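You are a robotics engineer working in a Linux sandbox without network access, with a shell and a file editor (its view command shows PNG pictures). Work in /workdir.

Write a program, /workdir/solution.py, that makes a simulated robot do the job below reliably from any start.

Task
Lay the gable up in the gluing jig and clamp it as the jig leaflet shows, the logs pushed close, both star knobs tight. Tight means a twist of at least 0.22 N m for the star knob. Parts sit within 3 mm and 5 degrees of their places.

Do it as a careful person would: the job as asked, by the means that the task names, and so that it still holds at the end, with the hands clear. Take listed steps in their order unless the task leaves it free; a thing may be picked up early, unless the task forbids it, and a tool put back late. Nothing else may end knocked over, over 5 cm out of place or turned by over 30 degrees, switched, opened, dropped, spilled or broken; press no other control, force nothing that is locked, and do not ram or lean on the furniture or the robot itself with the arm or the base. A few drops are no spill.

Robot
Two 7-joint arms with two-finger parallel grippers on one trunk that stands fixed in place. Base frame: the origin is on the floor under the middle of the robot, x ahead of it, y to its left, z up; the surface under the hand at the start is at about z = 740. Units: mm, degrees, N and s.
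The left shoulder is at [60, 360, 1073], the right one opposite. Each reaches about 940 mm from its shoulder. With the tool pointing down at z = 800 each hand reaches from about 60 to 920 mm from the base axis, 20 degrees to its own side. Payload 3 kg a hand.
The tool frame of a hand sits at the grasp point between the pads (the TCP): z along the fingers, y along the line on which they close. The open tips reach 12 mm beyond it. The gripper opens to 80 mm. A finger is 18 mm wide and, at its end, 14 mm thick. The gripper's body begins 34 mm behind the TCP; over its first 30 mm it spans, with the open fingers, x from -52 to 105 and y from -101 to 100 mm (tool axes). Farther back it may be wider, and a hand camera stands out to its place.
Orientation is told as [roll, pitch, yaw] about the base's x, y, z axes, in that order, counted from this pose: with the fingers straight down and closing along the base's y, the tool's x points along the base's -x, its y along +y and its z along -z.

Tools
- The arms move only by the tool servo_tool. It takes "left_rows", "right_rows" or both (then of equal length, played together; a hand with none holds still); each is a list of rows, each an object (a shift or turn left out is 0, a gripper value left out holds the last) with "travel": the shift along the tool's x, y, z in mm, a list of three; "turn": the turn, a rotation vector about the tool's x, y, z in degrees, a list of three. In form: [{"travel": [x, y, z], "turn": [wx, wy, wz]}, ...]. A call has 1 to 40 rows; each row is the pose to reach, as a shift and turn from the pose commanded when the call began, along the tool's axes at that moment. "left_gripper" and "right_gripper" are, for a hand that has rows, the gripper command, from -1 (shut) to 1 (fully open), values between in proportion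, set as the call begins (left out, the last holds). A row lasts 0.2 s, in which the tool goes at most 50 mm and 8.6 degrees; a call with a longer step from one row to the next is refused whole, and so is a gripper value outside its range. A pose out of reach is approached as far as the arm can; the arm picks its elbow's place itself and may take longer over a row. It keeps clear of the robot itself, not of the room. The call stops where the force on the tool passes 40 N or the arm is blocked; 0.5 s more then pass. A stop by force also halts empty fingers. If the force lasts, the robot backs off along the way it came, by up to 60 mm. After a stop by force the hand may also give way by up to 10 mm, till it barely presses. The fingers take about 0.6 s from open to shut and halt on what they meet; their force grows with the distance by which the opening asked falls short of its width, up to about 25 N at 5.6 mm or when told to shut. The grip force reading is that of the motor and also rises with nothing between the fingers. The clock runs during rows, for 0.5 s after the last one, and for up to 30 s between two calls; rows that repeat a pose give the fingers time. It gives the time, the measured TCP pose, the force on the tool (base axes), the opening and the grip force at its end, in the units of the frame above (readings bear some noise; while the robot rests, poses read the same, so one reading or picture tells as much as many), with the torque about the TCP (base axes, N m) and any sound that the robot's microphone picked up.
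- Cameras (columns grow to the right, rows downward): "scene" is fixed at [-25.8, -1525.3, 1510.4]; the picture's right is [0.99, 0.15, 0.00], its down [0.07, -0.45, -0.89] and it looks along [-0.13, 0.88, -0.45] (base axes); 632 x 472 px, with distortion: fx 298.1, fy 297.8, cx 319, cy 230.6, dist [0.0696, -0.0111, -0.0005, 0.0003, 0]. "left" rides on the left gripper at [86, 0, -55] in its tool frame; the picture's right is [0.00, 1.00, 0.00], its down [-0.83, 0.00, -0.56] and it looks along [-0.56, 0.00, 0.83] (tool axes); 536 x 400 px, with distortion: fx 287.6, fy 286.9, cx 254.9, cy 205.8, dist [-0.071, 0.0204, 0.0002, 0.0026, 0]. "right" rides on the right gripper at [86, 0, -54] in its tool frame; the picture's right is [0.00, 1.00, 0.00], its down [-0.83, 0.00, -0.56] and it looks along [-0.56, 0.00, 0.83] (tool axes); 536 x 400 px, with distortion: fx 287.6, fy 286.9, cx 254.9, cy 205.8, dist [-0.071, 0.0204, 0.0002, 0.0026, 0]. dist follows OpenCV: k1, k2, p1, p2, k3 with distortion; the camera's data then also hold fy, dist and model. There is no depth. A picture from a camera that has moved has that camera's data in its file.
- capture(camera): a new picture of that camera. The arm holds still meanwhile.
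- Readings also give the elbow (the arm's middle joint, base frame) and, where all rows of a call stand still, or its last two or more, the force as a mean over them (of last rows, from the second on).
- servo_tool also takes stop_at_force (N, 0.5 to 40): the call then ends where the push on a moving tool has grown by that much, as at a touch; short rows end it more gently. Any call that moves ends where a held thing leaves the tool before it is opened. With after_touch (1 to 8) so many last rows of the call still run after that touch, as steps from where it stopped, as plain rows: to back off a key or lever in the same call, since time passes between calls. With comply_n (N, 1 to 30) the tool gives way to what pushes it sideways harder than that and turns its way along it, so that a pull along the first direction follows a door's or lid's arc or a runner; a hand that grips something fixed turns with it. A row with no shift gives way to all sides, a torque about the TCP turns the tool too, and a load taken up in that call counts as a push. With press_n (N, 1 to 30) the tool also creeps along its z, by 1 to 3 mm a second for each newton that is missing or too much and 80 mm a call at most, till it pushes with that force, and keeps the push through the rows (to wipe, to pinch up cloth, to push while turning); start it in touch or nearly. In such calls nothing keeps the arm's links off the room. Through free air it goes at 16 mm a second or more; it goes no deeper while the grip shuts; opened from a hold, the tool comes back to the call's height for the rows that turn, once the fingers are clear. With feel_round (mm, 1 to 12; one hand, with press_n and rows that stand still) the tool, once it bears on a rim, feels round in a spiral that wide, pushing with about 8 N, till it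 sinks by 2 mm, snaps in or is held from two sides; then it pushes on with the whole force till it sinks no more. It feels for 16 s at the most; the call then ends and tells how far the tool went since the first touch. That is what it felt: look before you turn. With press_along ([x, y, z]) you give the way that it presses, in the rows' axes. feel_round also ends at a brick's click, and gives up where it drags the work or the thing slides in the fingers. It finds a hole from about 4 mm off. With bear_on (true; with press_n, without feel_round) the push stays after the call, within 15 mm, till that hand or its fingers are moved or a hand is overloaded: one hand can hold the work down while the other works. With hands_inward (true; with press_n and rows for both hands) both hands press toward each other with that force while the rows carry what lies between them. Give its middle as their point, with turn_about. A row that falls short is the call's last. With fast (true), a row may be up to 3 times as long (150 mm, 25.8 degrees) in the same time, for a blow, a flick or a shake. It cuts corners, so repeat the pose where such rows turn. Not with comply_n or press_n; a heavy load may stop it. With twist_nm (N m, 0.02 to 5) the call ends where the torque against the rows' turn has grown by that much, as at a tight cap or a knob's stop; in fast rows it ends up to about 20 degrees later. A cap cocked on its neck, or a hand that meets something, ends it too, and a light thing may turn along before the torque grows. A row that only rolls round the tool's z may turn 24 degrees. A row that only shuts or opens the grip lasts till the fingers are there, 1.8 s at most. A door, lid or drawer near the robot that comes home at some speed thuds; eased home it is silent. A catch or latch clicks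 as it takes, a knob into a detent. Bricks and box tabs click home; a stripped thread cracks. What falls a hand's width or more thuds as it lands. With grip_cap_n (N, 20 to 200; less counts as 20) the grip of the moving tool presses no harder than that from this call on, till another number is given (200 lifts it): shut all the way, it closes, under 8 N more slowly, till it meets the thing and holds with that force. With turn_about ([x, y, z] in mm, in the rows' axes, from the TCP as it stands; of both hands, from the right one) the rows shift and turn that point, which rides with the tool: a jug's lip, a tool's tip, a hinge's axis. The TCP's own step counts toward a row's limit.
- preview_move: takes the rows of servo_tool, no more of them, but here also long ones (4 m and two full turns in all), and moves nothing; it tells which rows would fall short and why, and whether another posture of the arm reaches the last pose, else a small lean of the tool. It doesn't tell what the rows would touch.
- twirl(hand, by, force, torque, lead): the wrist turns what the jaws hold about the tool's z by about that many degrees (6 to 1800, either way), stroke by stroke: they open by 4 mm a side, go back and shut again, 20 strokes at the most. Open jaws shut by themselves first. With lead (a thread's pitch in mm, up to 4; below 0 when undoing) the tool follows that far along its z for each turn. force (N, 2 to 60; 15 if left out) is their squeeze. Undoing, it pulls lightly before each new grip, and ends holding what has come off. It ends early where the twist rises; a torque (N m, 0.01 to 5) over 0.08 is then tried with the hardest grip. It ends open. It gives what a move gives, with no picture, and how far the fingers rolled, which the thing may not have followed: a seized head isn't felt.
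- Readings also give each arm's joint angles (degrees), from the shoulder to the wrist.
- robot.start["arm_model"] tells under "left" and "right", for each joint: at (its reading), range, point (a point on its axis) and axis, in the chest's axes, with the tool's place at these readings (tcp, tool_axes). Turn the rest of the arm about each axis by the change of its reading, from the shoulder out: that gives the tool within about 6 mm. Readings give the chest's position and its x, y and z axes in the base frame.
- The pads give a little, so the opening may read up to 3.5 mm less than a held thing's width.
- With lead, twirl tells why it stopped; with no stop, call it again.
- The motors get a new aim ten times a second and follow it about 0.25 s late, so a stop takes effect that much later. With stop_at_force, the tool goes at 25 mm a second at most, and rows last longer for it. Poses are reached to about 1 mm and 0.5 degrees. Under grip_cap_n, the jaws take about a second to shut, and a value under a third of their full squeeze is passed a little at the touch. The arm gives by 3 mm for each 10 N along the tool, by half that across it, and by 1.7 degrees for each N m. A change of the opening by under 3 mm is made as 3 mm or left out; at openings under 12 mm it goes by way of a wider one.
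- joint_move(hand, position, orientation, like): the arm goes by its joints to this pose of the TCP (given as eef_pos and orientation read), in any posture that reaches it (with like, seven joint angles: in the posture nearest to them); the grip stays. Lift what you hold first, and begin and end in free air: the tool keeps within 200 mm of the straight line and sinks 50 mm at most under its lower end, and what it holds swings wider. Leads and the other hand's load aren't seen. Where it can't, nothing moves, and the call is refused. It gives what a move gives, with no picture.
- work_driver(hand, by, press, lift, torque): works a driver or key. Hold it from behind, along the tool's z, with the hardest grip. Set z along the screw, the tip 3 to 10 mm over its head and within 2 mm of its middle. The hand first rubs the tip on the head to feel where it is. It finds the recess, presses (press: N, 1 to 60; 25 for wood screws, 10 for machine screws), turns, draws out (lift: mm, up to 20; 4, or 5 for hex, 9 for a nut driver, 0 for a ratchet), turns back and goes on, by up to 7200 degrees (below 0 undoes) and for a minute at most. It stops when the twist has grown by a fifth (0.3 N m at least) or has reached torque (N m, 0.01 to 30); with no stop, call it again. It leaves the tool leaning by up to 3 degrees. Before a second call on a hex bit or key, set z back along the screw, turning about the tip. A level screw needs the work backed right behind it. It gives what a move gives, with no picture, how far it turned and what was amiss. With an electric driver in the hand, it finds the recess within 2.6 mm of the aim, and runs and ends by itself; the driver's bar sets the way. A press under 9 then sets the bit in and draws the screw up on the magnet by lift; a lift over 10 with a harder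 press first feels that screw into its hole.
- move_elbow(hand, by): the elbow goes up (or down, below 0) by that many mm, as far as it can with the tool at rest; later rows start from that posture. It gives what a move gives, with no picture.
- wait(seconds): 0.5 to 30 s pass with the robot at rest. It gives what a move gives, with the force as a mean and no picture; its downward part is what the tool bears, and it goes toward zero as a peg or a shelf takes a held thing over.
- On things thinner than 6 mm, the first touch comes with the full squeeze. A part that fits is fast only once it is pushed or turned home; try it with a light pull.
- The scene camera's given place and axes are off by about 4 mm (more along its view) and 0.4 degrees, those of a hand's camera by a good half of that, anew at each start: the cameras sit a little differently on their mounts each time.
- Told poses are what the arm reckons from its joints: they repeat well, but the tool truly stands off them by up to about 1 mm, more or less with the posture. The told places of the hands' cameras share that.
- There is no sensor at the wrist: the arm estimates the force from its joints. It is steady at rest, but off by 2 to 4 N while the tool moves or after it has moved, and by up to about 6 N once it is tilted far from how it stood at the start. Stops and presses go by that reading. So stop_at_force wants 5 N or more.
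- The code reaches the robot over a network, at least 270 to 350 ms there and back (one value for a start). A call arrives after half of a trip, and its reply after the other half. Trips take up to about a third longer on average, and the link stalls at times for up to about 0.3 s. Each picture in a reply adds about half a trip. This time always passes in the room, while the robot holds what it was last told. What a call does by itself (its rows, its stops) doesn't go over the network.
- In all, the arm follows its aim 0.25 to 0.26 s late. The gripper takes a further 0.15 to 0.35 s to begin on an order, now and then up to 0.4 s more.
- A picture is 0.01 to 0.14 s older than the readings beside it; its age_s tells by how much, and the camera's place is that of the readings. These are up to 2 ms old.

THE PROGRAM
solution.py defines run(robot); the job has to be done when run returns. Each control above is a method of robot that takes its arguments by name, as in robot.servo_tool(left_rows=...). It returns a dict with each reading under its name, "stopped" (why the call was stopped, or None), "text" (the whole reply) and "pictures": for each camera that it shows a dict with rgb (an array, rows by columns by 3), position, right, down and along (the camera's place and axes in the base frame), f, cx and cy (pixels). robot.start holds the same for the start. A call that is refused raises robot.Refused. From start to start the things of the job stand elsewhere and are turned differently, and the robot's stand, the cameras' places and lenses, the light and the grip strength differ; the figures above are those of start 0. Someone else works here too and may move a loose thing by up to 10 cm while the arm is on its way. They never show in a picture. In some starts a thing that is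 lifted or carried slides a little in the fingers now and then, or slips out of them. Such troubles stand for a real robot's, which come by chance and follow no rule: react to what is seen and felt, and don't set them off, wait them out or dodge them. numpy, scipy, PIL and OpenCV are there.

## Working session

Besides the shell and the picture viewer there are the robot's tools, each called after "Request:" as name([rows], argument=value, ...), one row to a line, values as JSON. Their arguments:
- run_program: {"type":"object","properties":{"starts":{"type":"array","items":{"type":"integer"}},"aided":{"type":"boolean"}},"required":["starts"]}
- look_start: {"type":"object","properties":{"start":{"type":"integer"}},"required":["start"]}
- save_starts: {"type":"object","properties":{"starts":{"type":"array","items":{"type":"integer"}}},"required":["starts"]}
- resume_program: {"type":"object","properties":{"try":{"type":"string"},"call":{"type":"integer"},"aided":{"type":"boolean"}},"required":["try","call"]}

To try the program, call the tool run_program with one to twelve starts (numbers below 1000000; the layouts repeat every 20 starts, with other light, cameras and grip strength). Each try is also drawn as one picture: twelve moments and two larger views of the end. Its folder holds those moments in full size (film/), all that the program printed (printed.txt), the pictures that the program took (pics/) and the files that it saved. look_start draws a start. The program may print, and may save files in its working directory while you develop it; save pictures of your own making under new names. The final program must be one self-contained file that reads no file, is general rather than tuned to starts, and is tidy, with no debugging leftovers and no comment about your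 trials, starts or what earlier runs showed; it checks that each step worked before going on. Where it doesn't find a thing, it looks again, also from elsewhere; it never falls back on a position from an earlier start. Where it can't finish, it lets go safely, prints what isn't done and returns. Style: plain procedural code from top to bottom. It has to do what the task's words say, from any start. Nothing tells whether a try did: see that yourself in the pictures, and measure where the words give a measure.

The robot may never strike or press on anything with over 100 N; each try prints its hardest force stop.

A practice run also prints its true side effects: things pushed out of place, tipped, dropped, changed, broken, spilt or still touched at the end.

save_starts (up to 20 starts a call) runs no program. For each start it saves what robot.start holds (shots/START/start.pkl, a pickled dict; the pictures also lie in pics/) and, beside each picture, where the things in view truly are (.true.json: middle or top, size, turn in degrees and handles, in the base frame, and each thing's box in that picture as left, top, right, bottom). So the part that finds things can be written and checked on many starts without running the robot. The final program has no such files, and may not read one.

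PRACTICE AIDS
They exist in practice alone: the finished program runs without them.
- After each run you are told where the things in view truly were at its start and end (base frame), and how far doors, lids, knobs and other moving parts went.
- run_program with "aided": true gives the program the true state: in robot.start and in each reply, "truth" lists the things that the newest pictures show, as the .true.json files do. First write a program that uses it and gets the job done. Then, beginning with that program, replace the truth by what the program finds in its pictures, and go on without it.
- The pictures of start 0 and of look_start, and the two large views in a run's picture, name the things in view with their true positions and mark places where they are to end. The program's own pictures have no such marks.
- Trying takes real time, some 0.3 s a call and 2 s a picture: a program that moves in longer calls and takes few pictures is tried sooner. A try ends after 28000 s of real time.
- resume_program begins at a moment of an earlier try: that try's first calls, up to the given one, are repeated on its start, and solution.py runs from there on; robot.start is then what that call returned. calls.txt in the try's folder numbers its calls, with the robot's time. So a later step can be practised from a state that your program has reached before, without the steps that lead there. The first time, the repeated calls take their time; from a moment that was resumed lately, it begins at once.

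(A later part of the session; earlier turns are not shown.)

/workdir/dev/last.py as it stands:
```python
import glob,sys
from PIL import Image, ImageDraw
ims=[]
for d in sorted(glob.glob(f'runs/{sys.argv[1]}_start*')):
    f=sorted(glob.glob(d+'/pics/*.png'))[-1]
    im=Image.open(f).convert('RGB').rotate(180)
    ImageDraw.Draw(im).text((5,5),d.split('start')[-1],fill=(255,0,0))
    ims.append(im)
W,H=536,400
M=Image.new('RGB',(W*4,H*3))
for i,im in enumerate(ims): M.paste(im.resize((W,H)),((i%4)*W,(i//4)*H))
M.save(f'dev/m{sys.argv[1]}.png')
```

```bash
cd /workdir; cat solution.py | sed -n 1000,1330p
```

```text
def creep(hand, *goals, pace=2.0):
    """Move slowly through the goals till something is touched, and tell whether it was."""
    aims, here = [], job.aim[hand]
    for goal in goals:
        aims += list(np.linspace(here, goal, rows_between(here, goal, pace, 2) + 1)[1:])
        here = goal
    return any(play(hand, aims[first:first + 40], stop_at_force=TOUCH_FORCE) for first in range(0, len(aims), 40))


def set_jaws(hand, opening):
    play(hand, [job.aim[hand]], opening)


def travel(hand, goal, opening=None):
    """Rise clear of everything, cross over, turning well away from the leaflets, and come down."""
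    level = TRAVEL_Z
    for aim in (job.aim[hand], goal) if job.held else ():
        corners = apply(tool_frame(aim) @ job.held.pose, SHAPES[job.held.kind]["corners"])
        level = max(level, aim[2] - corners[:, 2].min() + job.table_z + 88)
    ends = [np.r_[aim[:2], max(aim[2], level), aim[3:]] for aim in (job.aim[hand], goal)]
    if abs(ends[0][5] - ends[1][5]) > 15:
        ends[1:1] = [np.r_[min(aim[0], job.bench[0] + 235 + 0.7 * (aim[2] - TRAVEL_Z)), aim[1:]] for aim in ends]
    glide(hand, *ends, goal, opening=opening)


def park(hand):
    travel(hand, np.array([380.0, 760.0 * SIDE[hand], 1100.0, 0, 0, 20.0 * SIDE[hand]]), 80)


def tool_at(hand, joints):
    """The tool's pose at these joint angles, by the arm's model."""
    model, pose = job.robot.start["arm_model"][hand], frame(job.reply["chest position"])
    for turn, point, axis in zip(np.subtract(joints, model["at"]), model["point"], model["axis"]):
        pose = pose @ frame(point) @ stepped(np.r_[0, 0, 0, turn * np.array(axis)]) @ inverse(frame(point))
    return pose @ np.r_[np.c_[np.transpose(model["tool_axes"]), model["tcp"]], [[0, 0, 0, 1]]]


def way_back(hand, posture):
    """Postures that lift the hand and lead it straight to where it began, while the joints come round."""
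    first = np.array(job.robot.start[f"{hand}_joint angles"])
    limits = np.transpose(job.robot.start["arm_model"][hand]["range"]) + [[3], [-3]]
    here, goal = tool_at(hand, posture)[:3, 3], tool_at(hand, first)[:3, 3]
    top = np.r_[here[:2], max(here[2], job.table_z + 330)]
    places = np.r_[np.linspace(here, top, 4)[1:], np.linspace(top, goal, 8)[1:]]
    for place, share in zip(places, np.r_[0, 0, 0, 1 / np.arange(7, 0, -1)]):
        near = np.clip(posture + share * (first - posture), *limits)
        posture = least_squares(lambda joints: np.r_[tool_at(hand, joints)[:3, 3] - place, joints - near],
                                near, bounds=limits).x
        yield posture


def unwind(hand):
    """Free an arm that has run into a limit or flipped its wrist, in short moves by its joints."""
    for posture in way_back(hand, job.reply[f"{hand}_joint angles"]):
        aim = aim_of(tool_at(hand, posture), 0).tolist()
        with suppress(job.robot.Refused):
            job.reply = job.robot.joint_move(hand=hand, position=aim[:3], orientation=aim[3:], like=posture.tolist())
    job.aim[hand] = told_aim(hand)


def use(hand):
    """Make room for this hand by parking the other one, and unwind its arm if that is twisted far round."""
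    if job.hand not in (None, hand):
        park(job.hand)
    job.hand = hand
    if np.abs(job.reply[f"{hand}_joint angles"][0:5:2]).max() > 110:
        unwind(hand)


def look(hand):
    picture = job.robot.capture(camera=hand)["pictures"][hand]
    return make_view(picture, hand, tool_frame(told_aim(hand)), opening_of(hand))


def look_from(hand, aim):
    with suppress(Shortfall):
        travel(hand, within_reach(hand, aim), 80)
    return look(hand)


# ---------------------------------------------------------------- looking round

def find_jig(hand):
    """Find the jig from high up, trying several viewpoints."""
    for x, y in ((540, 0), (440, -150), (440, 150), (620, -200), (620, 200)):
        view = look_from(hand, [x, y, 1060, 0, 15, 0])
        level = job.table_z + JIG_HEIGHT
        starts = [frame((x, y, level), (0, 0, yaw + turn))
                  for x, y, yaw in spot([top_view(view, level)], "jig", 3) for turn in (0, 180)]
        if starts:
            jig = best_fit([view], "jig", starts, [9, 9, 5, 0.1, 0.1, 4], spans=(9, 9, 6, 6, 4, 4, 2.5, 1.5))
            if jig.score > 0.3:
                job.jig = frame((*jig.pose[:2, 3], level), (0, 0, yaw_of(jig.pose)))
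                return
    raise Mishap("the jig was not found")


def calibrate(hand):
    """Find how the hand's camera sits on its mount, from views of the jig with the hand shifted and turned."""
    x, y = job.jig[:2, 3]
    aims = [[x, y + aside * SIDE[hand], job.table_z + 190, 0, 25, 0] for aside in (110, -110)]
    aims += [[x, y, job.table_z + 130, 0, 0, -turn * SIDE[hand]] for turn in (0, 90, 180)]
    views = [look_from(hand, aim) for aim in aims]
    trials = []
    for shift in ((0, 0, 0), (4, 0, 0), (-4, 0, 0), (0, 4, 0), (0, -4, 0)):
        job.mount[hand] = np.eye(4)
        pose = fit(views, "jig", frame(shift) @ job.jig, [3, 3, 1, 0.1, 0.1, 2],
                   spans=(12, 12, 8, 8, 6, 6, 4, 4, 2.5, 2.5, 1.5, 1.5), mount_slack=[2, 2, 5, 0.4, 0.4, 0.4])
        trials.append((support(views, "jig", pose), pose, job.mount[hand]))
    score, pose, job.mount[hand] = max(trials, key=lambda trial: trial[0])
    if score < 0.4:
        raise Mishap("the views of the jig do not agree")
    job.jig = pose
    job.jig_level[hand] = pose[2, 3]
    job.jig_tint[hand] = np.median(tints(views, "jig", pose, [0.9, 0.9, 0]))


def survey(side, kinds, away, shift):
    """Look over a stretch of the table on one side of the jig, and note what lies there."""
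    hand = "left" if side > 0 else "right"
    use(hand)
    views = []
    for x, y, pitch in ((0, 0, 20), (150, 0, 10), (150, 170, 10), (0, 170, 20)):
        place = job.bench + [x + shift, side * (away + y + shift), 260]
        views.append(look_from(hand, camera_aim(hand, place, pitch)))
    if away > 150:
        find_board(views, side)
        find_open_table(views)
    find_parts(views, kinds)


def search(kind):
    """The loose parts of a kind. Till one is clearly known, look: on their board, on the jig, and beyond.

    If none shows clearly, the next search looks from elsewhere."""
    kin = {1: LOGS[::-1], -1: CLAMP_PARTS}
    side = 1 if kind in LOGS else -1
    for stretch_side, kinds, away in ((side, kin[side], 240), (side, (kind,), -85),
                                      (-side, kin[-side] + (kind,), 240), (side, kin[side], 450)):
        if not any(part.kind == kind and is_clear(part) for part in job.loose):
            survey(stretch_side, kinds, away, (0, 45, -20, 25)[job.poor_searches % 4])
    parts = [part for part in job.loose if part.kind == kind]
    job.poor_searches += not any(map(is_clear, parts))
    if not parts:
        job.doubted = []
        raise Mishap(f"the {kind} was not found")
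    return parts


def follow_jig(view, others):
    """Update the jig's pose from one close view, since the jig is loose on the table."""
    start = job.jig.copy()
    start[2, 3] = job.jig_level[view["hand"]]
    jig = best_fit([view], "jig", [start], [4, 4, 0.1, 0.02, 0.02, 3], solids_of(others))
    if jig.score < 0.3:
        job.jig_lost = True
        raise Mishap("the jig is no longer where it was")
    job.jig = jig.pose


# ---------------------------------------------------------------- taking a part

def look_closer(hand, part):
    """A leaning or poorly seen part gets two close views, one from each side."""
    x, y, z = part.pose[:3, 3]
    views = [look_from(hand, camera_aim(hand, [x - 55, y + aside, z + 165], 10)) for aside in (-65, 65)]
    closer = identify_again(views, part)
    if closer.score < least_score(part.kind):
        raise Mishap(f"the {part.kind} is no longer where it was")
    part.pose, part.score, part.views = closer.pose, closer.score, views


def backed_off(grasp, by):
    """The grasp's aim drawn back upward between the pads."""
    closing = grasp.tool[:3, 1]
    return grasp.aim + np.r_[by * (np.array([0, 0, 1]) - closing[2] * closing), 0, 0, 0]


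def drag_clear(part):
    """Draw a part that the fingers cannot get round into the open, under the shut fingertips."""
    hand, aim, shift = plan_drag(part)
    job.drags += 1
    use(hand)
    travel(hand, raised(aim, 20), 0)
    creep(hand, raised(aim, -4))
    play(hand, np.linspace(job.aim[hand], job.aim[hand] + np.r_[shift, 0, 0, 0], 13)[1:], press_n=5)
    glide(hand, raised(job.aim[hand], 22), pace=12)


def has_slid(view, seen, others):
    """Whether a log or bar fits the view clearly better somewhere else along its length."""
    if SHAPES[seen.kind]["round"]:
        return False
    starts = [seen.pose @ frame((shift, 0, 0)) for shift in range(-102, 103, 3)]
    best = best_fit([view], seen.kind, starts, slack_of(seen), others)
    return best.score > seen.score + 0.15 and distance(best, seen) > 4


def hover_over(hand, part, step, grasp):
    """Take a last look at a part from just above its grasp, and return the corrected grasp.

    If the part seems gone but was doubted at this place before and found there again, the
    hand's shadow hides it; then the touch and the jaws' width have to tell."""
    travel(hand, backed_off(grasp, 48), grasp.opening + 16)
    view, others = look(hand), solids_of(all_things(but=part))
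    seen = best_fit([view], part.kind, [part.pose], slack_of(part), others)
    if seen.score > 0.6 * least_score(part.kind) and not has_slid(view, seen, others):
        moved = np.linalg.norm(seen.pose[:3, 3] - part.pose[:3, 3]) > 2.5
        part.pose = seen.pose if moved else fit(part.views + [view], part.kind, part.pose, slack_of(part))
        grasp = plan_grasp(part, step, [hand]) or grasp
    elif not times_doubted(part):
        raise Mishap(f"the {part.kind} is no longer where it was")
    if np.abs(backed_off(grasp, 48) - job.aim[hand]).max() > 20:
        travel(hand, backed_off(grasp, 48))
    return grasp


def close_on(hand, part, grasp):
    """Lower the fingers round a part and shut them."""
    glide(hand, backed_off(grasp, 26), opening=grasp.opening, pace=15)
    if creep(hand, backed_off(grasp, -2.5 * grasp.shallow), pace=2.5):
        if job.aim[hand][2] > grasp.aim[2] + 2.5:
            raise Mishap(f"the fingers met something beside the {part.kind}")
        glide(hand, raised(job.aim[hand], 0.4))
    set_jaws(hand, 0)
    if not grasp.width - 4.5 < opening_of(hand) < grasp.width + 3:
        raise Mishap(f"the jaws did not close on the {part.kind}")


def take(step):
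    """Pick up a part for a step and return the hand; job.held then tells how it sits in the fingers."""
    kind = STEPS[step][0]
    plans = [(plan_grasp(part, step), part) for part in search(kind)]
    grasp, part = min(plans, key=lambda plan: (plan[0].cost if plan[0] else 99) - 5 * plan[1].score)
    hand = grasp.hand if grasp else "left" if part.pose[1, 3] > 0 else "right"
    use(hand)
    try:
        if not grasp or tilt_of(part.pose) > 2 or not is_clear(part):
            look_closer(hand, part)
            grasp = plan_grasp(part, step, [hand]) or grasp
        if grasp:
            grasp = hover_over(hand, part, step, grasp)
            close_on(hand, part, grasp)
    except Mishap as mishap:
        job.doubted += [] if isinstance(mishap, Shortfall) else [part]
        job.failed_grasps += [grasp] if grasp else []
        raise
    if not grasp:
        drag_clear(part)
        raise Mishap(f"the {kind} had to be drawn clear first")
    job.loose = [other for other in job.loose if other is not part]
    pose = held_pose(kind, tool_frame(told_aim(hand)), top_outward(part))
    job.held = SimpleNamespace(kind=kind, width=opening_of(hand), pose=pose)
    if kind == "washer" and tilt_of(part.pose) < 5:
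        job.pegs.append(SimpleNamespace(kind="peg", pose=part.pose))
    grasp.aim = job.aim[hand]
    glide(hand, backed_off(grasp, 25), pace=10)
    return hand


def look_at_held(hand):
    """Update the held part's pose in the fingers, where it may have slid, and return the view."""
    view, held = look(hand), job.held
    slack = [5, 1, 4, 0.3, 7, 15 if held.kind == "knob" else 0.3]
    slides = [frame((x, 0, z + 8), (0, pitch, 0)) @ frame((0, 0, -8))
              for x in (-9, 0, 9) for z in (0, 6) for pitch in (-22, 0, 22)]
    kept, slid = (best_fit([view], held.kind, [view["tool"] @ move @ held.pose for move in moves], slack,
                           axes=view["tool"], spans=(10, 10, 6, 6, 4, 4, 2.5, 2)) for moves in ([np.eye(4)], slides))
    part = slid if slid.score > kept.score + 0.08 else kept
    if part.score > 0.6 * FOUND[held.kind]:
        seen = inverse(view["tool"]) @ part.pose
        # One view tells the distance poorly, and a part slides downward rather than sideways.
        sight, sideways = CAMERA_PLACE / np.linalg.norm(CAMERA_PLACE), np.cross(view["tool"][2, :3], [0, 1, 0])
        nearer = sideways @ (seen - held.pose)[:3, 3] * (sideways @ sight) / ((sideways @ sight) ** 2 + 0.08)
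        likely = frame(-sight * nearer) @ seen
        held.pose = likely if abs(nearer) < 4 or np.linalg.norm((likely - held.pose)[:3, 3]) < 2.5 else seen
    return view


def let_go(hand, by):
    """Open the jaws a little and rise clear."""
    opening, job.held = opening_of(hand) + by, None
    set_jaws(hand, opening)
    glide(hand, raised(job.aim[hand], 22), pace=12)


def set_aside(hand):
    """Stand the held part on the table, to take it afresh. One that stands on edge is tipped over."""
    kind, held = job.held.kind, job.held.pose
    aim = plan_setting_aside(hand, kind, held)
    travel(hand, raised(aim, 35))
    creep(hand, aim, pace=3)
    pose = tool_frame(told_aim(hand)) @ held
    let_go(hand, 14)
    if on_edge(kind, pose):
        tip_over(hand, kind, pose)
    x, y, z = pose[:3, 3]
    job.loose = []
    find_parts([look_from(hand, camera_aim(hand, [x - 45, y + aside, z + 200], 15)) for aside in (-55, 55)], [kind])


def tip_over(hand, kind, pose):
    """Lay a log or bar that stands on edge flat, face up: a fingertip bears on it and rolls it round its foot."""
    height, thickness = np.ptp(SHAPES[kind]["outline"][:, 1]), np.ptp(SHAPES[kind]["span"])
    forward, opening, overlap = np.r_[-pose[:2, 2], 0, 0, 0, 0], 40, 3.5
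    on_top = np.r_[pose[:2, 3], job.table_z + height + 12, 0, 0, job.aim[hand][5]]
    on_top += forward * (thickness / 2 - overlap - opening / 2)
    glide(hand, raised(on_top, 10), opening=opening, pace=15)
    creep(hand, raised(on_top, -3), pace=1.5)
    arc = [raised(job.aim[hand], height * (np.cos(angle) - 1) + overlap * np.sin(angle) - 1.5)
           + forward * (height * np.sin(angle) + overlap * (1 - np.cos(angle)))
           for angle in np.radians(np.arange(0, 50, 4))]
    play(hand, arc + [arc[-1] + forward * ahead for ahead in (3, 6, 9, 12)])
    glide(hand, raised(job.aim[hand], 25), pace=12)


# ---------------------------------------------------------------- putting it in the jig

def aim_for(hand, step):
    """The aim that holds the part where the step lets go of it, or None if it sits too awkwardly."""
    heights = height_map(all_things(), 1)
    aim, _ = plan_placing(hand, job.held.kind, job.held.pose, set_down_pose(step), heights, job.aim[hand][5])
    if aim is not None and job.held.kind == "washer":
        aim[2] += rise_needed(heights, apply(tool_frame(aim), hand_points(job.held.width + 7)))
    return aim


def bring_over(hand, step):
    """Carry the part over its place, look at it and the jig, and return the corrected aim."""
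    aim = aim_for(hand, step)
    if aim is None:
```

```bash
cd /workdir; cat solution.py | sed -n 1330,1620p
```

```text
    if aim is None:
        return None
    travel(hand, np.r_[aim[:2], TRAVEL_Z, aim[3:]])
    view = look_at_held(hand)
    follow_jig(view, placed_things() + [SimpleNamespace(kind=job.held.kind, pose=view["tool"] @ job.held.pose)])
    closer = aim_for(hand, step)
    if closer is not None and np.abs(closer - aim).max() > 12:
        travel(hand, np.r_[closer[:2], TRAVEL_Z, closer[3:]])
    return closer


def lay_log(hand, step, aim):
    """Set a log down behind the last one and push it home."""
    glide(hand, np.r_[aim[:2], job.aim[hand][2], aim[3:]], raised(aim, 18), pace=20)
    if creep(hand, aim) and job.aim[hand][2] > aim[2] + 3:
        raise Mishap(f"the {job.held.kind} met something on its way down")
    let_go(hand, 8)
    push_home(hand, step)
    job.placed[step] = STEPS[step][1]


def push_home(hand, step, aside=0.0):
    """Push a log and those before it against the fence with the back of the shut fingers.

    A log that has jammed so far aside is stroked toward the middle at the same time."""
    rear = STEPS[step][1][0, 3] - LOG_WIDTH / 2 - FINGER_THICKNESS
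    start, near, goal = (aim_of(job.jig @ frame((rear + x, y, 16), (0, 0, -90 * SIDE[hand])) @ FINGERS_DOWN, 0)
                         for x, y in ((-31, 2 * aside), (-2 - abs(aside) / 2, 2 * aside), (1.2, 0)))
    glide(hand, np.r_[start[:2], max(job.aim[hand][2], start[2] + 20), start[3:]], opening=0, pace=25)
    glide(hand, raised(start, 18), pace=25)
    if creep(hand, start, pace=4):
        raise Mishap("the fingers met something behind the logs")
    creep(hand, near, goal)
    back = np.r_[min(goal[0] - 6, job.aim[hand][0] - 4), job.aim[hand][1], goal[2:]]
    glide(hand, back, raised(back, 30), pace=15)


def thread_on(hand, step, aim):
    """Lower a part over its post; where it catches twice, feel for the hole. Tell whether it went on."""
    kind = job.held.kind
    foot = STEPS[step][1][2, 3] + SHAPES[kind]["corners"][:, 2].min()
    above_post = (PIN_TOP if kind == "spacer" else STUD_TOP) - foot
    seated = 9.5 if kind in ("spacer", "knob") else 4.5
    glide(hand, np.r_[aim[:2], job.aim[hand][2], aim[3:]], raised(aim, above_post + 6), pace=15)
    goal = raised(aim, 6 if kind == "knob" else 0)
    for radius in (0, 2.5, 2.5, 4):
        creep(hand, np.r_[job.aim[hand][:2], goal[2:]], pace=1.5)
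        if told_aim(hand)[2] < aim[2] + seated:
            break
        if radius:
            down = tool_frame(job.aim[hand])[:3, :3].T @ [0, 0, -1]
            play(hand, [job.aim[hand]] * 3, press_n=8, feel_round=radius, press_along=down.tolist())
    view = look_at_held(hand)
    error = inverse(job.jig @ STEPS[step][1]) @ view["tool"] @ job.held.pose
    return np.hypot(*error[:2, 3]) < 3 and error[2, 3] < seated + 3 + 4 * (kind == "washer") and tilt_of(error) < 12


def twirl(hand, by, torque):
    """Turn the knob under the fingers, and tell why that ended early, if it did."""
    job.reply = job.robot.twirl(hand=hand, by=by, torque=torque, lead=KNOB_PITCH)
    job.aim[hand] = told_aim(hand)
    return job.reply["stopped"] or ""


def tighten(hand, step):
    """Run the knob down till the wrist feels the torque, and give it a firmer last stroke."""
    job.held, stop = None, ""
    for _ in range(5):
        stop = stop or twirl(hand, 1440, KNOB_TORQUE)
    if "torque asked" in stop or "too hard" in stop:
        twirl(hand, 45, LAST_STROKE_TORQUE)
        job.placed[step] = STEPS[step][1]
    glide(hand, raised(job.aim[hand], 30), opening=56, pace=12)
    if step not in job.placed:
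        raise Mishap("the knob did not tighten")


def put(hand, step):
    """Put the held part in its place, or aside if it has to be taken afresh."""
    kind = job.held.kind
    for _ in range(3):
        aim = bring_over(hand, step)
        if aim is None:
            break
        if kind in LOGS:
            lay_log(hand, step, aim)
            return
        if thread_on(hand, step, aim):
            if kind == "knob":
                tighten(hand, step)
            else:
                let_go(hand, 9)
                job.placed[step] = STEPS[step][1]
            return
        glide(hand, raised(job.aim[hand], 30), pace=10)
    set_aside(hand)


# ---------------------------------------------------------------- checking

def inspect(hand):
    """A view of the jig and what is in it."""
    view = look_from(hand, [job.jig[0, 3] - 20, job.jig[1, 3], job.table_z + 160, 0, 10, 0])
    follow_jig(view, placed_things())
    return view


def misplacement(view, step):
    """How a placed part is seen to sit, in the jig's axes: shift, turn and the share of edges seen.

    A knob may sit high, and a log short of its place or jammed askew against one side of the fence."""
    kind, place = STEPS[step]
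    others = [thing for other, thing in zip(job.placed, placed_things()) if other != step]
    others.append(SimpleNamespace(kind="jig", pose=job.jig))
    moves, slack = [(0, 0, 0, 0)], [3, 3, 0.3, 0.2, 0.2, 3]
    if kind == "knob":
        moves, slack = [(0, 0, z, turn) for z in (0, 6) for turn in (0, 20, 40)], [0.2, 0.2, 4, 0.2, 0.2, 15]
    elif kind in LOGS:
        length = np.ptp(SHAPES[kind]["outline"][:, 0])
        moves += [(-5, 0, 0, 0)] + [(-abs(y) / 2, y, 0, 70 * y / length) for y in (-13, -9, -5, 5, 9, 13)]
    starts = [job.jig @ frame(move[:3]) @ place @ frame(angles=(0, 0, move[3])) for move in moves]
    home, best = (best_fit([view], kind, group, slack, solids_of(others)) for group in (starts[:1], starts))
    part = best if kind not in LOGS or (best.score > home.score + 0.17 and distance(best, home) > 2.5) else home
    seen = inverse(job.jig) @ part.pose
    return seen[:3, 3] - place[:3, 3], wrap(yaw_of(seen) - yaw_of(place)) * (not SHAPES[kind]["round"]), part.score


def sits_well(view, step):
    kind = STEPS[step][0]
    shift, turn, score = misplacement(view, step)
    pushed_close = kind not in LOGS or shift[0] > -1.2
    return score > SEEN_IN_PLACE and np.linalg.norm(shift[:2]) < 2.5 and shift[2] < 3 and abs(turn) < 3 and pushed_close


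def is_on_its_post(hand, step):
    """Whether a part that was lost has dropped onto its pin or stud. A knob then still sits high."""
    kind = STEPS[step][0]
    if kind in LOGS:
        return False
    view = inspect(hand)
    return misplacement(view, step)[2] > SEEN_IN_PLACE if kind == "knob" else sits_well(view, step)


def push_again(hand, step, view):
    aside = np.clip(misplacement(view, step)[0][1], -7, 7)
    travel(hand, np.r_[job.jig[0, 3] - 100, job.jig[1, 3], TRAVEL_Z, 0, 0, -90 * SIDE[hand]], 0)
    push_home(hand, step, aside)


def tighten_again(hand, step):
    aim, _ = plan_placing(hand, "knob", frame((0, 0, 12)) @ FINGERS_DOWN, job.jig @ STEPS[step][1], height_map([]))
    if aim is None:
        raise Mishap("the knob is out of reach")
    travel(hand, raised(aim, 30), 50)
    creep(hand, raised(aim, 3))
    job.placed.pop(step, None)
    tighten(hand, step)


def make_good(hand, step, view):
    """Push a log or turn a knob again while it does not sit well, and return the newest view."""
    kind = STEPS[step][0]
    for _ in range(3 if kind in LOGS else 2 if kind == "knob" else 0):
        if sits_well(view, step):
            break
        if kind in LOGS:
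            push_again(hand, step, view)
        else:
            tighten_again(hand, step)
        view = inspect(hand)
    return view


def check(hand, step):
    """Look whether the step's part sits in its place, and whether the logs are still close till they are clamped."""
    kind = STEPS[step][0]
    view = make_good(hand, step, inspect(hand))
    if not sits_well(view, step) and kind != "knob":
        del job.placed[step]
        raise Mishap(f"the {kind} does not sit in its place")
    if kind in ("spacer", "bar", "washer"):
        make_good(hand, len(LOGS) - 1, view)


# ---------------------------------------------------------------- the job

def start_job(robot):
    job.robot, job.reply = robot, robot.start
    job.aim = {hand: told_aim(hand) for hand in SIDE}
    job.mount = {hand: np.eye(4) for hand in SIDE}
    job.hand = job.held = job.jig = None
    job.table_z, job.jig_level, job.jig_tint, job.jig_lost = TABLE_Z, {}, {}, False
    job.bench = np.array([400.0, 0.0, TABLE_Z])
    job.boards, job.pegs, job.loose, job.placed = {}, [], [], {}
    job.no_leaflet = np.zeros(len(np.arange(*MAP_Y)), bool)
    job.failed_grasps, job.doubted, job.drags, job.poor_searches = [], [], 0, 0


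def get_bearings():
    """Find the jig and calibrate both cameras on it. The bench is the free table before the jig."""
    job.hand = "left"
    for hand in ("right", "left"):
        use(hand)
        if hand == "right":
            find_jig(hand)
            job.bench[:2] = job.jig[:2, 3] - [150, 0]
        calibrate(hand)
    job.table_z = job.bench[2] = np.mean(list(job.jig_level.values())) - JIG_HEIGHT


def recover(trouble):
    """After a mishap: free the hand, get clear, and forget where the loose parts were."""
    hand = job.hand
    if job.held:
        with suppress(Shortfall):
            glide(hand, raised(job.aim[hand], 25), pace=10)
    elif job.aim[hand][2] < TRAVEL_Z - 5:
        with suppress(Shortfall):
            let_go(hand, 8)
    if isinstance(trouble, Shortfall):
        unwind(hand)
    if job.held:
        set_aside(hand)
    else:
        job.loose = []
    if job.jig_lost:
        find_jig(hand)
        job.jig_lost = False


def do_next_step(after_mishap):
    if len(job.jig_level) < len(SIDE):
        get_bearings()
    step = len(job.placed)
    if not (after_mishap and is_on_its_post(job.hand, step)):
        put(take(step), step)
    elif STEPS[step][0] == "knob":
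        tighten_again(job.hand, step)
    else:
        job.placed[step] = STEPS[step][1]
    if step in job.placed:
        check(job.hand, step)


def withdraw(trouble):
    """Put down whatever is still held and take the hand out of the way."""
    for _ in range(3):
        try:
            if trouble:
                recover(trouble)
            park(job.hand)
            return
        except (Mishap, job.robot.Refused) as mishap:
            trouble = mishap
    if job.held:
        with suppress(Mishap, job.robot.Refused):
            creep(job.hand, raised(job.aim[job.hand], job.table_z - job.aim[job.hand][2]), pace=4)
            let_go(job.hand, 14)


def run(robot):
    start_job(robot)
    trouble, done, tries = None, 0, 0
    while done < len(STEPS) and tries < TRIES_PER_STEP:
        try:
            if trouble:
                recover(trouble)
            do_next_step(after_mishap=bool(trouble))
            trouble = None
        except (Mishap, robot.Refused) as mishap:
            print(f"Setback: {mishap}")
            trouble = mishap
        tries += 1
        if len(job.placed) > done:
            done, tries, job.drags, job.poor_searches = done + 1, 0, 0, 0
    withdraw(trouble)
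    missing = [kind for kind, _ in STEPS[len(job.placed):]]
    print("Not done: " + ", ".join(missing) if missing else "The gable is laid up and clamped.")
```

```bash
cd /workdir; python dev/last.py 046; ls runs/046_start348 runs/046_start348/film; ls runs | tail -15
```

```text
runs/046_start348:
calls.txt
film
film.png
pics
printed.txt
solution.py

runs/046_start348/film:
00_0s.png
01_13s.png
02_40s.png
03_59s.png
04_78s.png
05_90s.png
06_106s.png
07_117s.png
08_131s.png
09_148s.png
10_176s.png
11_190s.png
045_start336
045_start337
045_start338
045_start339
046_start338
046_start340
046_start341
046_start342
046_start343
046_start344
046_start345
046_start346
046_start347
046_start348
046_start349
```

View /workdir/dev/m046.png

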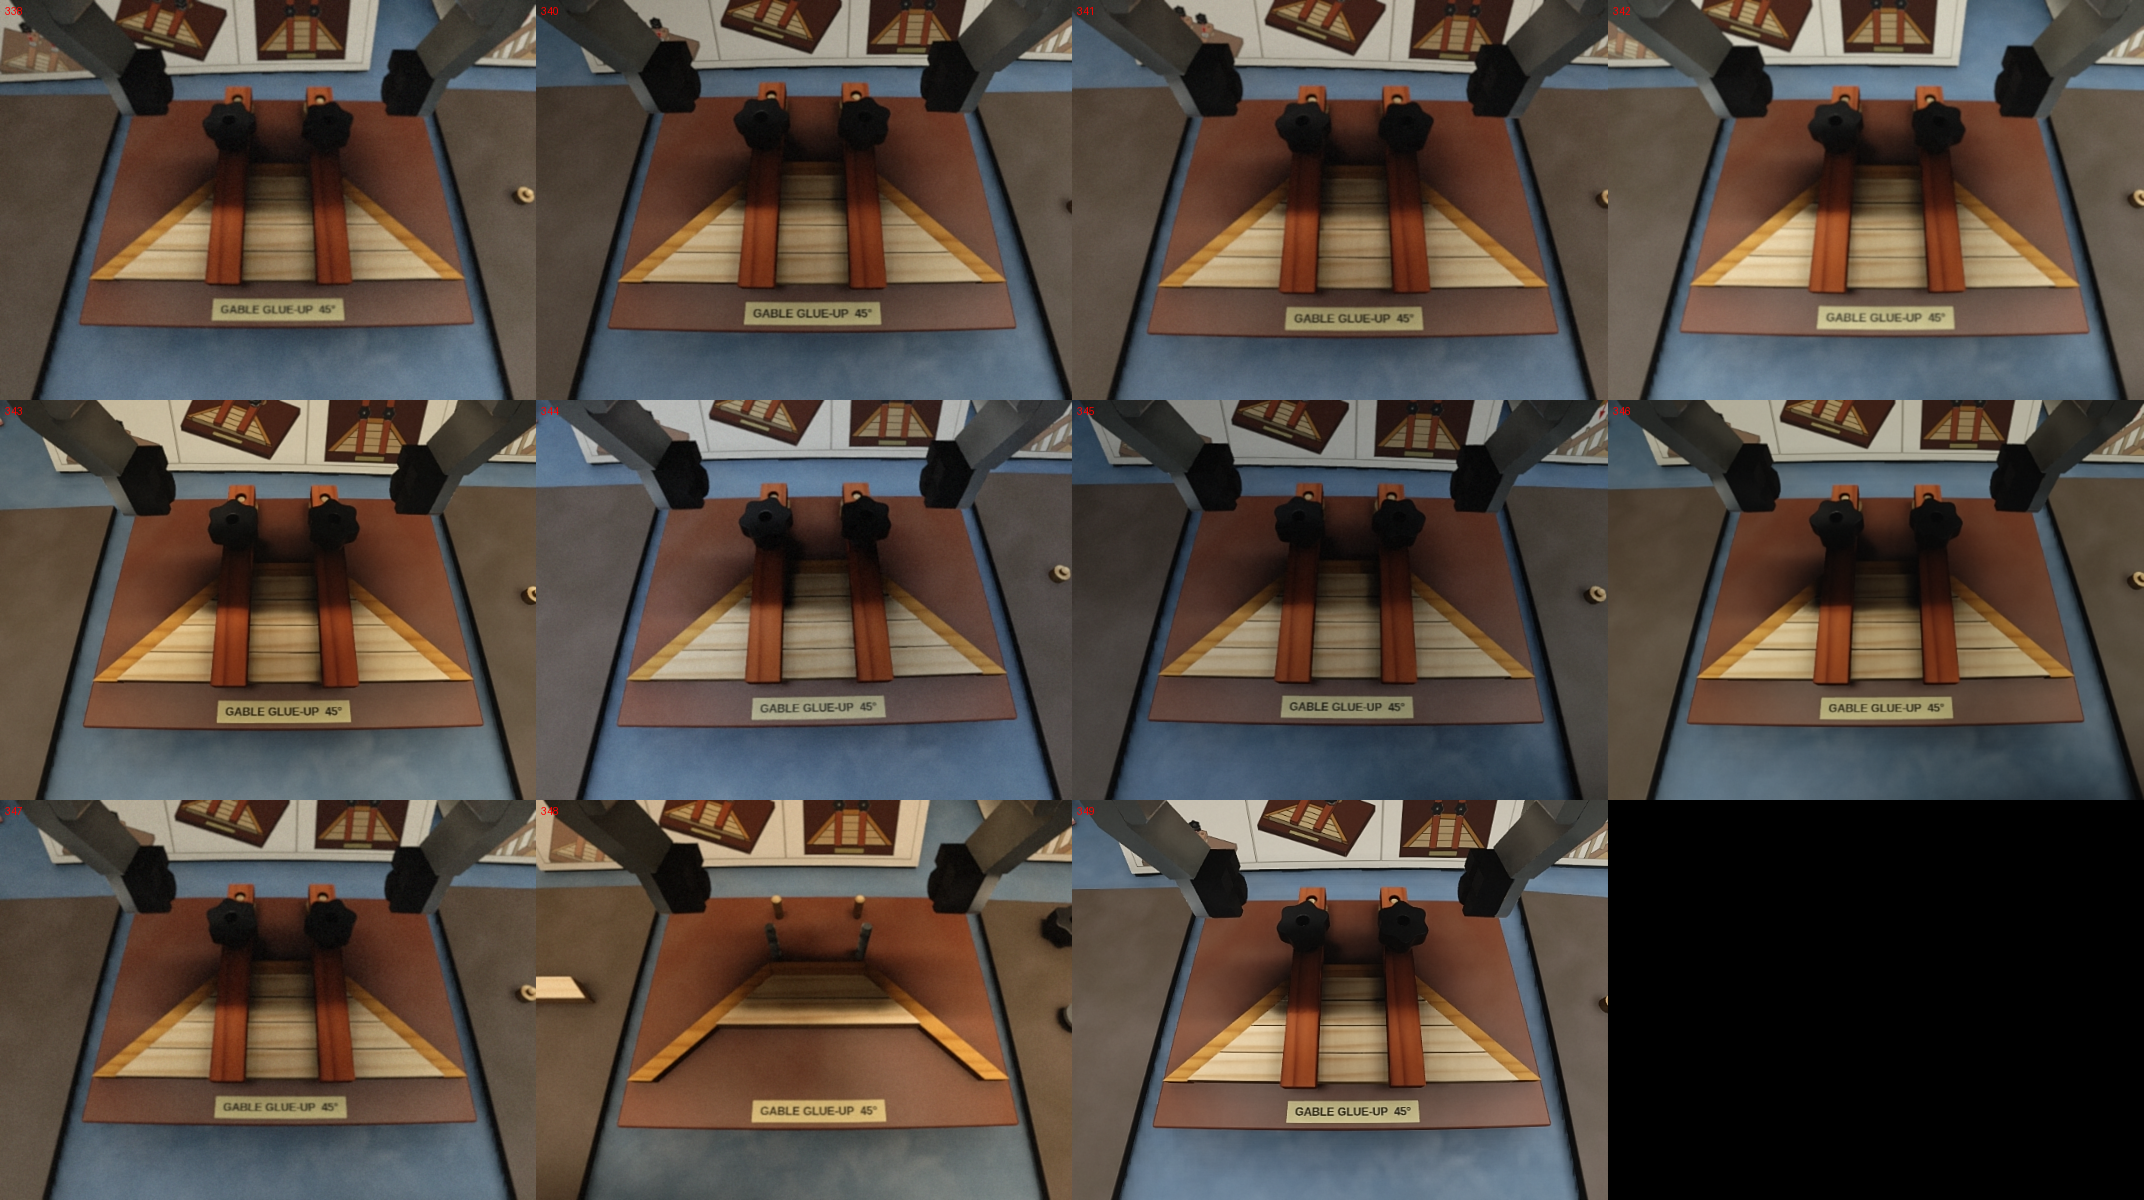

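View /workdir/runs/046_start348/film.png

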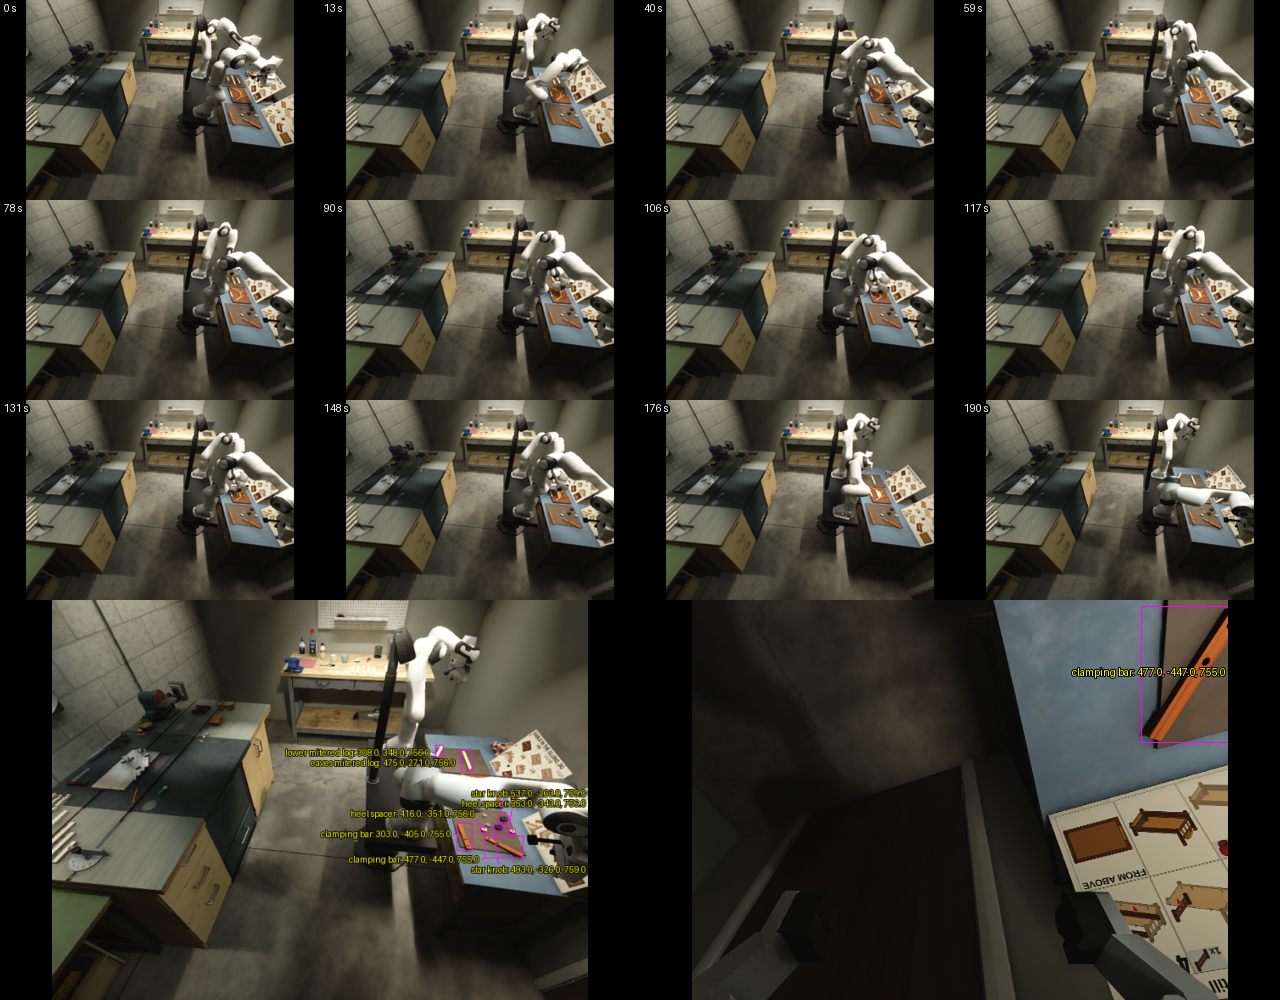

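```bash
cd /workdir; cat > /tmp/probe.py <<'E'
import pickle
def run(robot):
    print(robot.start["text"])
    pickle.dump({k:v for k,v in robot.start.items() if k!='pictures'}, open('probe.pkl','wb'))
E
cp /tmp/probe.py solution.py; cat dev/pv.py; cat dev/mk_resume.py; cat dev/debug.py
```

```text
# views from the pictures of a final-build run
exec(open('dev/lib.py').read())
import json
from PIL import Image
def PV(run,n,opening=80):
    f=glob.glob(f'runs/{run}/pics/{n:03d}_*.png')[0]; hand=os.path.basename(f)[4:-4]
    p=json.load(open(f[:-4]+'.json')); p['rgb']=np.array(Image.open(f).convert('RGB'))
    cam=np.eye(4); cam[:3,:3]=np.array([p[k] for k in ('right','down','along')]).T; cam[:3,3]=p['position']
    c=np.eye(4); c[:3,:3]=np.array([[0,1,0],[-.829,0,-.559],[-.559,0,.829]]).T; c[:3,3]=[86,0,-55]
    return make_view(p,hand,cam@inverse(c),opening)
def pv_setup(run,jig,cal,done):
    job.jig=frame((*jig,761)); job.jig_level={}; job.jig_tint={}; job.table_z=740
    for hand,ns in cal.items():
        views=[PV(run,n) for n in ns]; trials=[]
        for shift in ((0,0,0),(4,0,0),(-4,0,0)):
            job.mount[hand]=np.eye(4)
            pose=fit(views,'jig',frame(shift)@job.jig,[3,3,1,.1,.1,2],spans=(12,12,8,8,6,6,4,4,2.5,2.5,1.5,1.5),mount_slack=[2,2,5,.4,.4,.4])
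            trials.append((support(views,'jig',pose),pose,job.mount[hand]))
        s,pose,job.mount[hand]=max(trials,key=lambda t:t[0]); job.jig=pose; job.jig_level[hand]=pose[2,3]; job.jig_tint[hand]=tint(views,'jig',pose,[.9,.9,0])
        print(hand,s,six(pose))
    job.table_z=np.mean(list(job.jig_level.values()))-21; job.bench=np.r_[job.jig[:2,3]-[150,0],job.table_z]
    job.boards={k:SimpleNamespace(kind='board',pose=frame((job.jig[0,3]-20,job.jig[1,3]+305*k,job.table_z+9))) for k in (1,-1)}
    job.pegs,job.loose,job.doubted,job.failed_grasps,job.drags,job.no_leaflet=[],[],[],[],0,np.zeros(1520,bool)
    job.placed={k:STEPS[k][1] for k in range(done)}
# usage: mk_resume.py RUN:CALL ...  -> dev/x_resume.py, a tail that restores the program's state at those moments
exec(open('dev/lib.py').read())
import re
S={}
for a in sys.argv[1:]:
    name,call=a.split(':'); call=int(call); run='runs/'+name
    vs=run_setup(run,max(call,22)); done=0; last=''
    done=done_at(run,call)
    for i,r in enumerate(records(run+'/calls.pkl')):
        if i==call: rep=r[2]; break
    hand='left' if np.linalg.norm(np.array(rep['left_eef_pos'])-[380,760,1100])>20 else 'right'
    S[round(rep['left_eef_pos'][0]+rep['right_eef_pos'][0]+rep['left_eef_pos'][1]+rep['right_eef_pos'][1],1)]=dict(mount={h:m.tolist() for h,m in job.mount.items()},jig=job.jig.tolist(),level=job.jig_level,tint={h:float(t) for h,t in job.jig_tint.items()},done=done,hand=hand)
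    print(a,done,hand,rep['t'])
open('dev/x_resume.py','w').write('_S='+repr(S)+'''
_start_job=start_job
def start_job(robot):
    _start_job(robot); r=robot.start
    key=r['left_eef_pos'][0]+r['right_eef_pos'][0]+r['left_eef_pos'][1]+r['right_eef_pos'][1]
    s=_S[min(_S,key=lambda k:abs(k-key))]
    job.mount={h:np.array(m) for h,m in s['mount'].items()}; job.jig=np.array(s['jig']); job.jig_level=s['level']; job.jig_tint=s['tint']
    job.table_z=np.mean(list(job.jig_level.values()))-21; job.bench=np.r_[job.jig[:2,3]-[150,0],job.table_z]
    job.placed={k:STEPS[k][1] for k in range(s['done'])}; job.hand=s['hand']
    job.boards={k:SimpleNamespace(kind='board',pose=frame((job.jig[0,3]-20,job.jig[1,3]+305*k,job.table_z+9))) for k in (1,-1)[:1+(s['done']>3)]}
    job.until=s['done']+1+(s['done'] in (4,6,8,10))
class _Enough(BaseException): pass
_next=do_next_step
def do_next_step(after_mishap):
    if len(job.placed)>=job.until: raise _Enough
    _next(after_mishap)
_run2=run
def run(robot):
    try: _run2(robot)
    except _Enough: print('ENOUGH',len(job.placed))
_srch=search
def search(kind):
    r=_srch(kind); _say('SEARCHED',kind,[(_six(p.pose),round(float(p.score),2)) for p in r],_tr(kind)); return r
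''')


# ======================= DEBUG =======================
import pickle, time, functools
_LOG = []
def _six(p): return np.round(np.r_[p[:3,3],Rotation.from_matrix(p[:3,:3]).as_euler('xyz',degrees=True)],1).tolist()
def _say(*a):
    with open('trace.txt','a') as f: print('%4.0f #%d'%(job.reply['t'],len(_LOG)),*[np.round(x,1).tolist() if isinstance(x,np.ndarray) else (round(float(x),2) if isinstance(x,(float,np.floating)) else x) for x in a],file=f)
class _Rec:
    def __init__(s,r): s.r=r; s.start=r.start; s.Refused=r.Refused
    def __getattr__(s,n):
        def f(**kw):
            r=getattr(s.r,n)(**kw); _LOG.append(n)
            with open('calls.pkl','ab') as fh: pickle.dump((n,kw,dict(r)),fh)
            if r.get('stopped') or n=='twirl':
                h=kw.get('hand') or ('left' if 'left_rows' in kw else 'right')
                _say('   stop',n,r[h+'_eef_pos'],'F',r[h+'_contact_force'],'w',r[h+'_gripper_width'],(r.get('stopped') or '')[:110],[l for l in r['text'].split('\n') if l.startswith(('stops','fingers','sound','heard'))])
            elif 'out of reach' in r.get('text',''): _say('   SHORT',[l for l in r['text'].split('\n') if 'out of reach' in l])
            elif 'sound' in r.get('text',''): _say('   sound',[l for l in r['text'].split('\n') if 'sound' in l])
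            if r.get('truth'): job.truth=r['truth']
            return r
        return f
def _tr(kind):
    return [(t['centre'],t['yaw'],t['tilt']) for t in getattr(job,'truth',[]) if all(w in t['name'] for w in kind.split()) and 'size' in t and 'leaflet' not in t['name']]
def _wrap(name,after):
    g=globals()[name]
    def f(*a,**k):
        try: r=g(*a,**k)
        except Mishap as e:
            if not hasattr(e,'said'): e.said=1; _say('MISHAP in',name,e)
            raise
        after(r,*a); return r
    globals()[name]=f
_wrap('find_jig',lambda r,h:_say('jig',_six(job.jig)))
_wrap('calibrate',lambda r,h:_say('cal',h,_six(job.jig),_six(job.mount[h])))
_wrap('find_parts',lambda r,*a:_say('  loose',' | '.join('%s %s %.2f'%(p.kind.split()[0],np.round(_six(p.pose)).astype(int).tolist(),p.score) for p in job.loose).replace(', ',',')))
_wrap('look_closer',lambda r,h,p:_say('closer',p.kind,_six(p.pose),p.score,_tr(p.kind)))
_wrap('plan_grasp',lambda r,p,*a:_say('grasp',p.kind,r.hand,r.aim,'open',r.opening,'cost',r.cost,'shallow'*bool(r.shallow)) if len(a)>1 and r else None)
_wrap('take',lambda r,s:_say('TOOK',job.held.kind,_six(job.held.pose),'w',job.held.width))
_wrap('look_at_held',lambda r,h:_say('held',_six(job.held.pose),'world',_six(r['tool']@job.held.pose),_tr(job.held.kind)))
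_wrap('follow_jig',lambda r,*a:_say('  jig',_six(job.jig),_tr('jig')))
_wrap('misplacement',lambda r,v,s:_say('CHECK',STEPS[s][0],*r))
_wrap('thread_on',lambda r,h,s,a:_say('thread',r,told_aim(h),a))
_wrap('set_aside',lambda r,h:_say('ASIDE',[(p.kind,_six(p.pose),round(p.score,2)) for p in job.loose[-1:]]))
_wrap('plan_drag',lambda r,p:_say('DRAG',p.kind,*r))
_wrap('unwind',lambda r,h:_say('UNWOUND',job.reply[h+'_joint angles']))
_wrap('push_again',lambda r,h,s,v:_say('PUSHED AGAIN',s))
_wrap('tighten_again',lambda r,h,s:_say('TIGHTENED AGAIN',s))
for _n in ('put','check','recover','do_next_step'): _wrap(_n,lambda *a:None)
_bf=best_fit
def best_fit(views,kind,starts,*a,**k):
    r=_bf(views,kind,starts,*a,**k)
    if len(views)==1: _say('     fit',kind,len(starts),r.score,'moved',r.pose[:3,3]-starts[0][:3,3])
    return r
_run=run
def run(robot):
    with open('calls.pkl','wb') as fh: pickle.dump(dict(robot.start),fh)
    open('trace.txt','w').close()
    _run(_Rec(robot)); _say('END cpu',time.process_time())
```

View /workdir/runs/046_start348/film/10_176s.png

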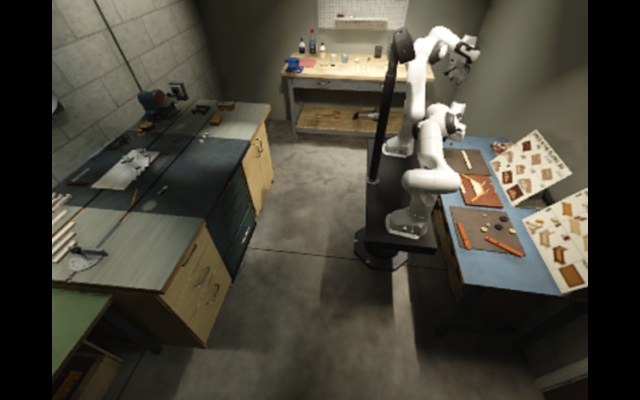

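Request:
resume_program(try="runs/046_start348", call=72)

```text
start 348: the program ran to its end; ended at 165 s after 0 calls; force stops 0; side effects: none; picture: runs/047_start348/film.png
truly, at the start (base frame, mm): eaves mitered log middle [475.0, 271.0, 756.0], turned -90.0 degrees; upper mitered log middle [540.0, 263.0, 756.0], turned -90.0 degrees; peak mitered log middle [410.0, 279.0, 756.0], turned -90.0 degrees; heel spacer middle [416.0, -351.0, 756.0], turned -92.0 degrees; clamping bar middle [303.0, -405.0, 755.0], turned -87.0 degrees; thick washer middle [449.0, -243.0, 758.0], turned -92.0 degrees; heel spacer middle [553.0, -343.0, 756.0], turned 68.0 degrees; clamping bar middle [477.0, -447.0, 755.0], turned 146.0 degrees; thick washer middle [447.0, -313.0, 758.0], turned -92.0 degrees; star knob middle [537.0, -263.0, 759.0], turned 161.0 degrees; star knob middle [493.0, -326.0, 759.0], turned -86.0 degrees; gable stock board middle [450.0, 275.0, 744.0], turned -90.0 degrees; gluing jig middle [470.0, -30.0, 771.0], turned -90.0 degrees; clamp board middle [426.0, -332.0, 751.0], turned -92.0 degrees; jig leaflet middle [725.0, 71.0, 873.0], turned -90.0 degrees; bed leaflet middle [739.0, -450.0, 873.0], turned -90.0 degrees
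truly, at the end (base frame, mm): eaves mitered log middle [475.0, 271.0, 756.0], turned -90.0 degrees; lower mitered log middle [308.0, 348.0, 756.0], turned -114.0 degrees; upper mitered log middle [449.0, -30.0, 768.0], turned -90.0 degrees; peak mitered log middle [469.0, -30.0, 768.0], turned -90.0 degrees; heel spacer middle [416.0, -351.0, 756.0], turned -92.0 degrees; clamping bar middle [303.0, -405.0, 755.0], turned -87.0 degrees; heel spacer middle [553.0, -343.0, 756.0], turned 68.0 degrees; clamping bar middle [477.0, -447.0, 755.0], turned 146.0 degrees; star knob middle [537.0, -263.0, 759.0], turned 161.0 degrees; star knob middle [493.0, -326.0, 759.0], turned -86.0 degrees; gable stock board middle [450.0, 275.0, 744.0], turned -90.0 degrees; gluing jig middle [470.0, -30.0, 771.0], turned -90.0 degrees; doll blanket middle [744.0, 425.0, 761.0], its own corners [[713.0, 425.0, 741.0], [721.0, 326.0, 742.0], [759.0, 357.0, 753.0], [848.0, 542.0, 750.0]], 29% lying open
t: 165.2
left_eef_pos: [381.5, 760.4, 1098.7]
left_orientation: [0.0, 0.1, 19.9]
left_contact_force: [-1.7, 0.4, -0.1]
left_moment: [-0.13, -0.2, -0.06]
left_gripper_width: 79.9
left_gripper_force: 0.1
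left_joint angles: [-1.7, -10.3, -47.2, 122.3, -8.3, 65.1, -24.9]
left_elbow: [57.1, 419.9, 1394.2]
right_eef_pos: [317.9, 353.9, 842.5]
right_orientation: [-0.8, 1.3, 64.7]
right_contact_force: [0.3, 0.2, -1.0]
right_moment: [-0.06, -0.04, -0.18]
right_gripper_width: 50.0
right_gripper_force: 0.1
right_joint angles: [-89.1, -61.0, 146.4, 65.3, 32.0, 63.8, -7.8]
right_elbow: [100.9, -50.0, 1166.1]
right joints allow a turn about the tool's z of: [0.0, -200.0]
the right forearm leant on something, up to 12 N
chest position: [-0.1, -0.2, 1072.9]
chest axes: [[1.0, 0.0, 0.0001], [0.0, 1.0, 0.0002], [-0.0001, -0.0002, 1.0]]
stops so far: 1
stopped in row 30 (right hand): the arm was blocked (forearm on the other arm); the commanded pose is now the measured one
```

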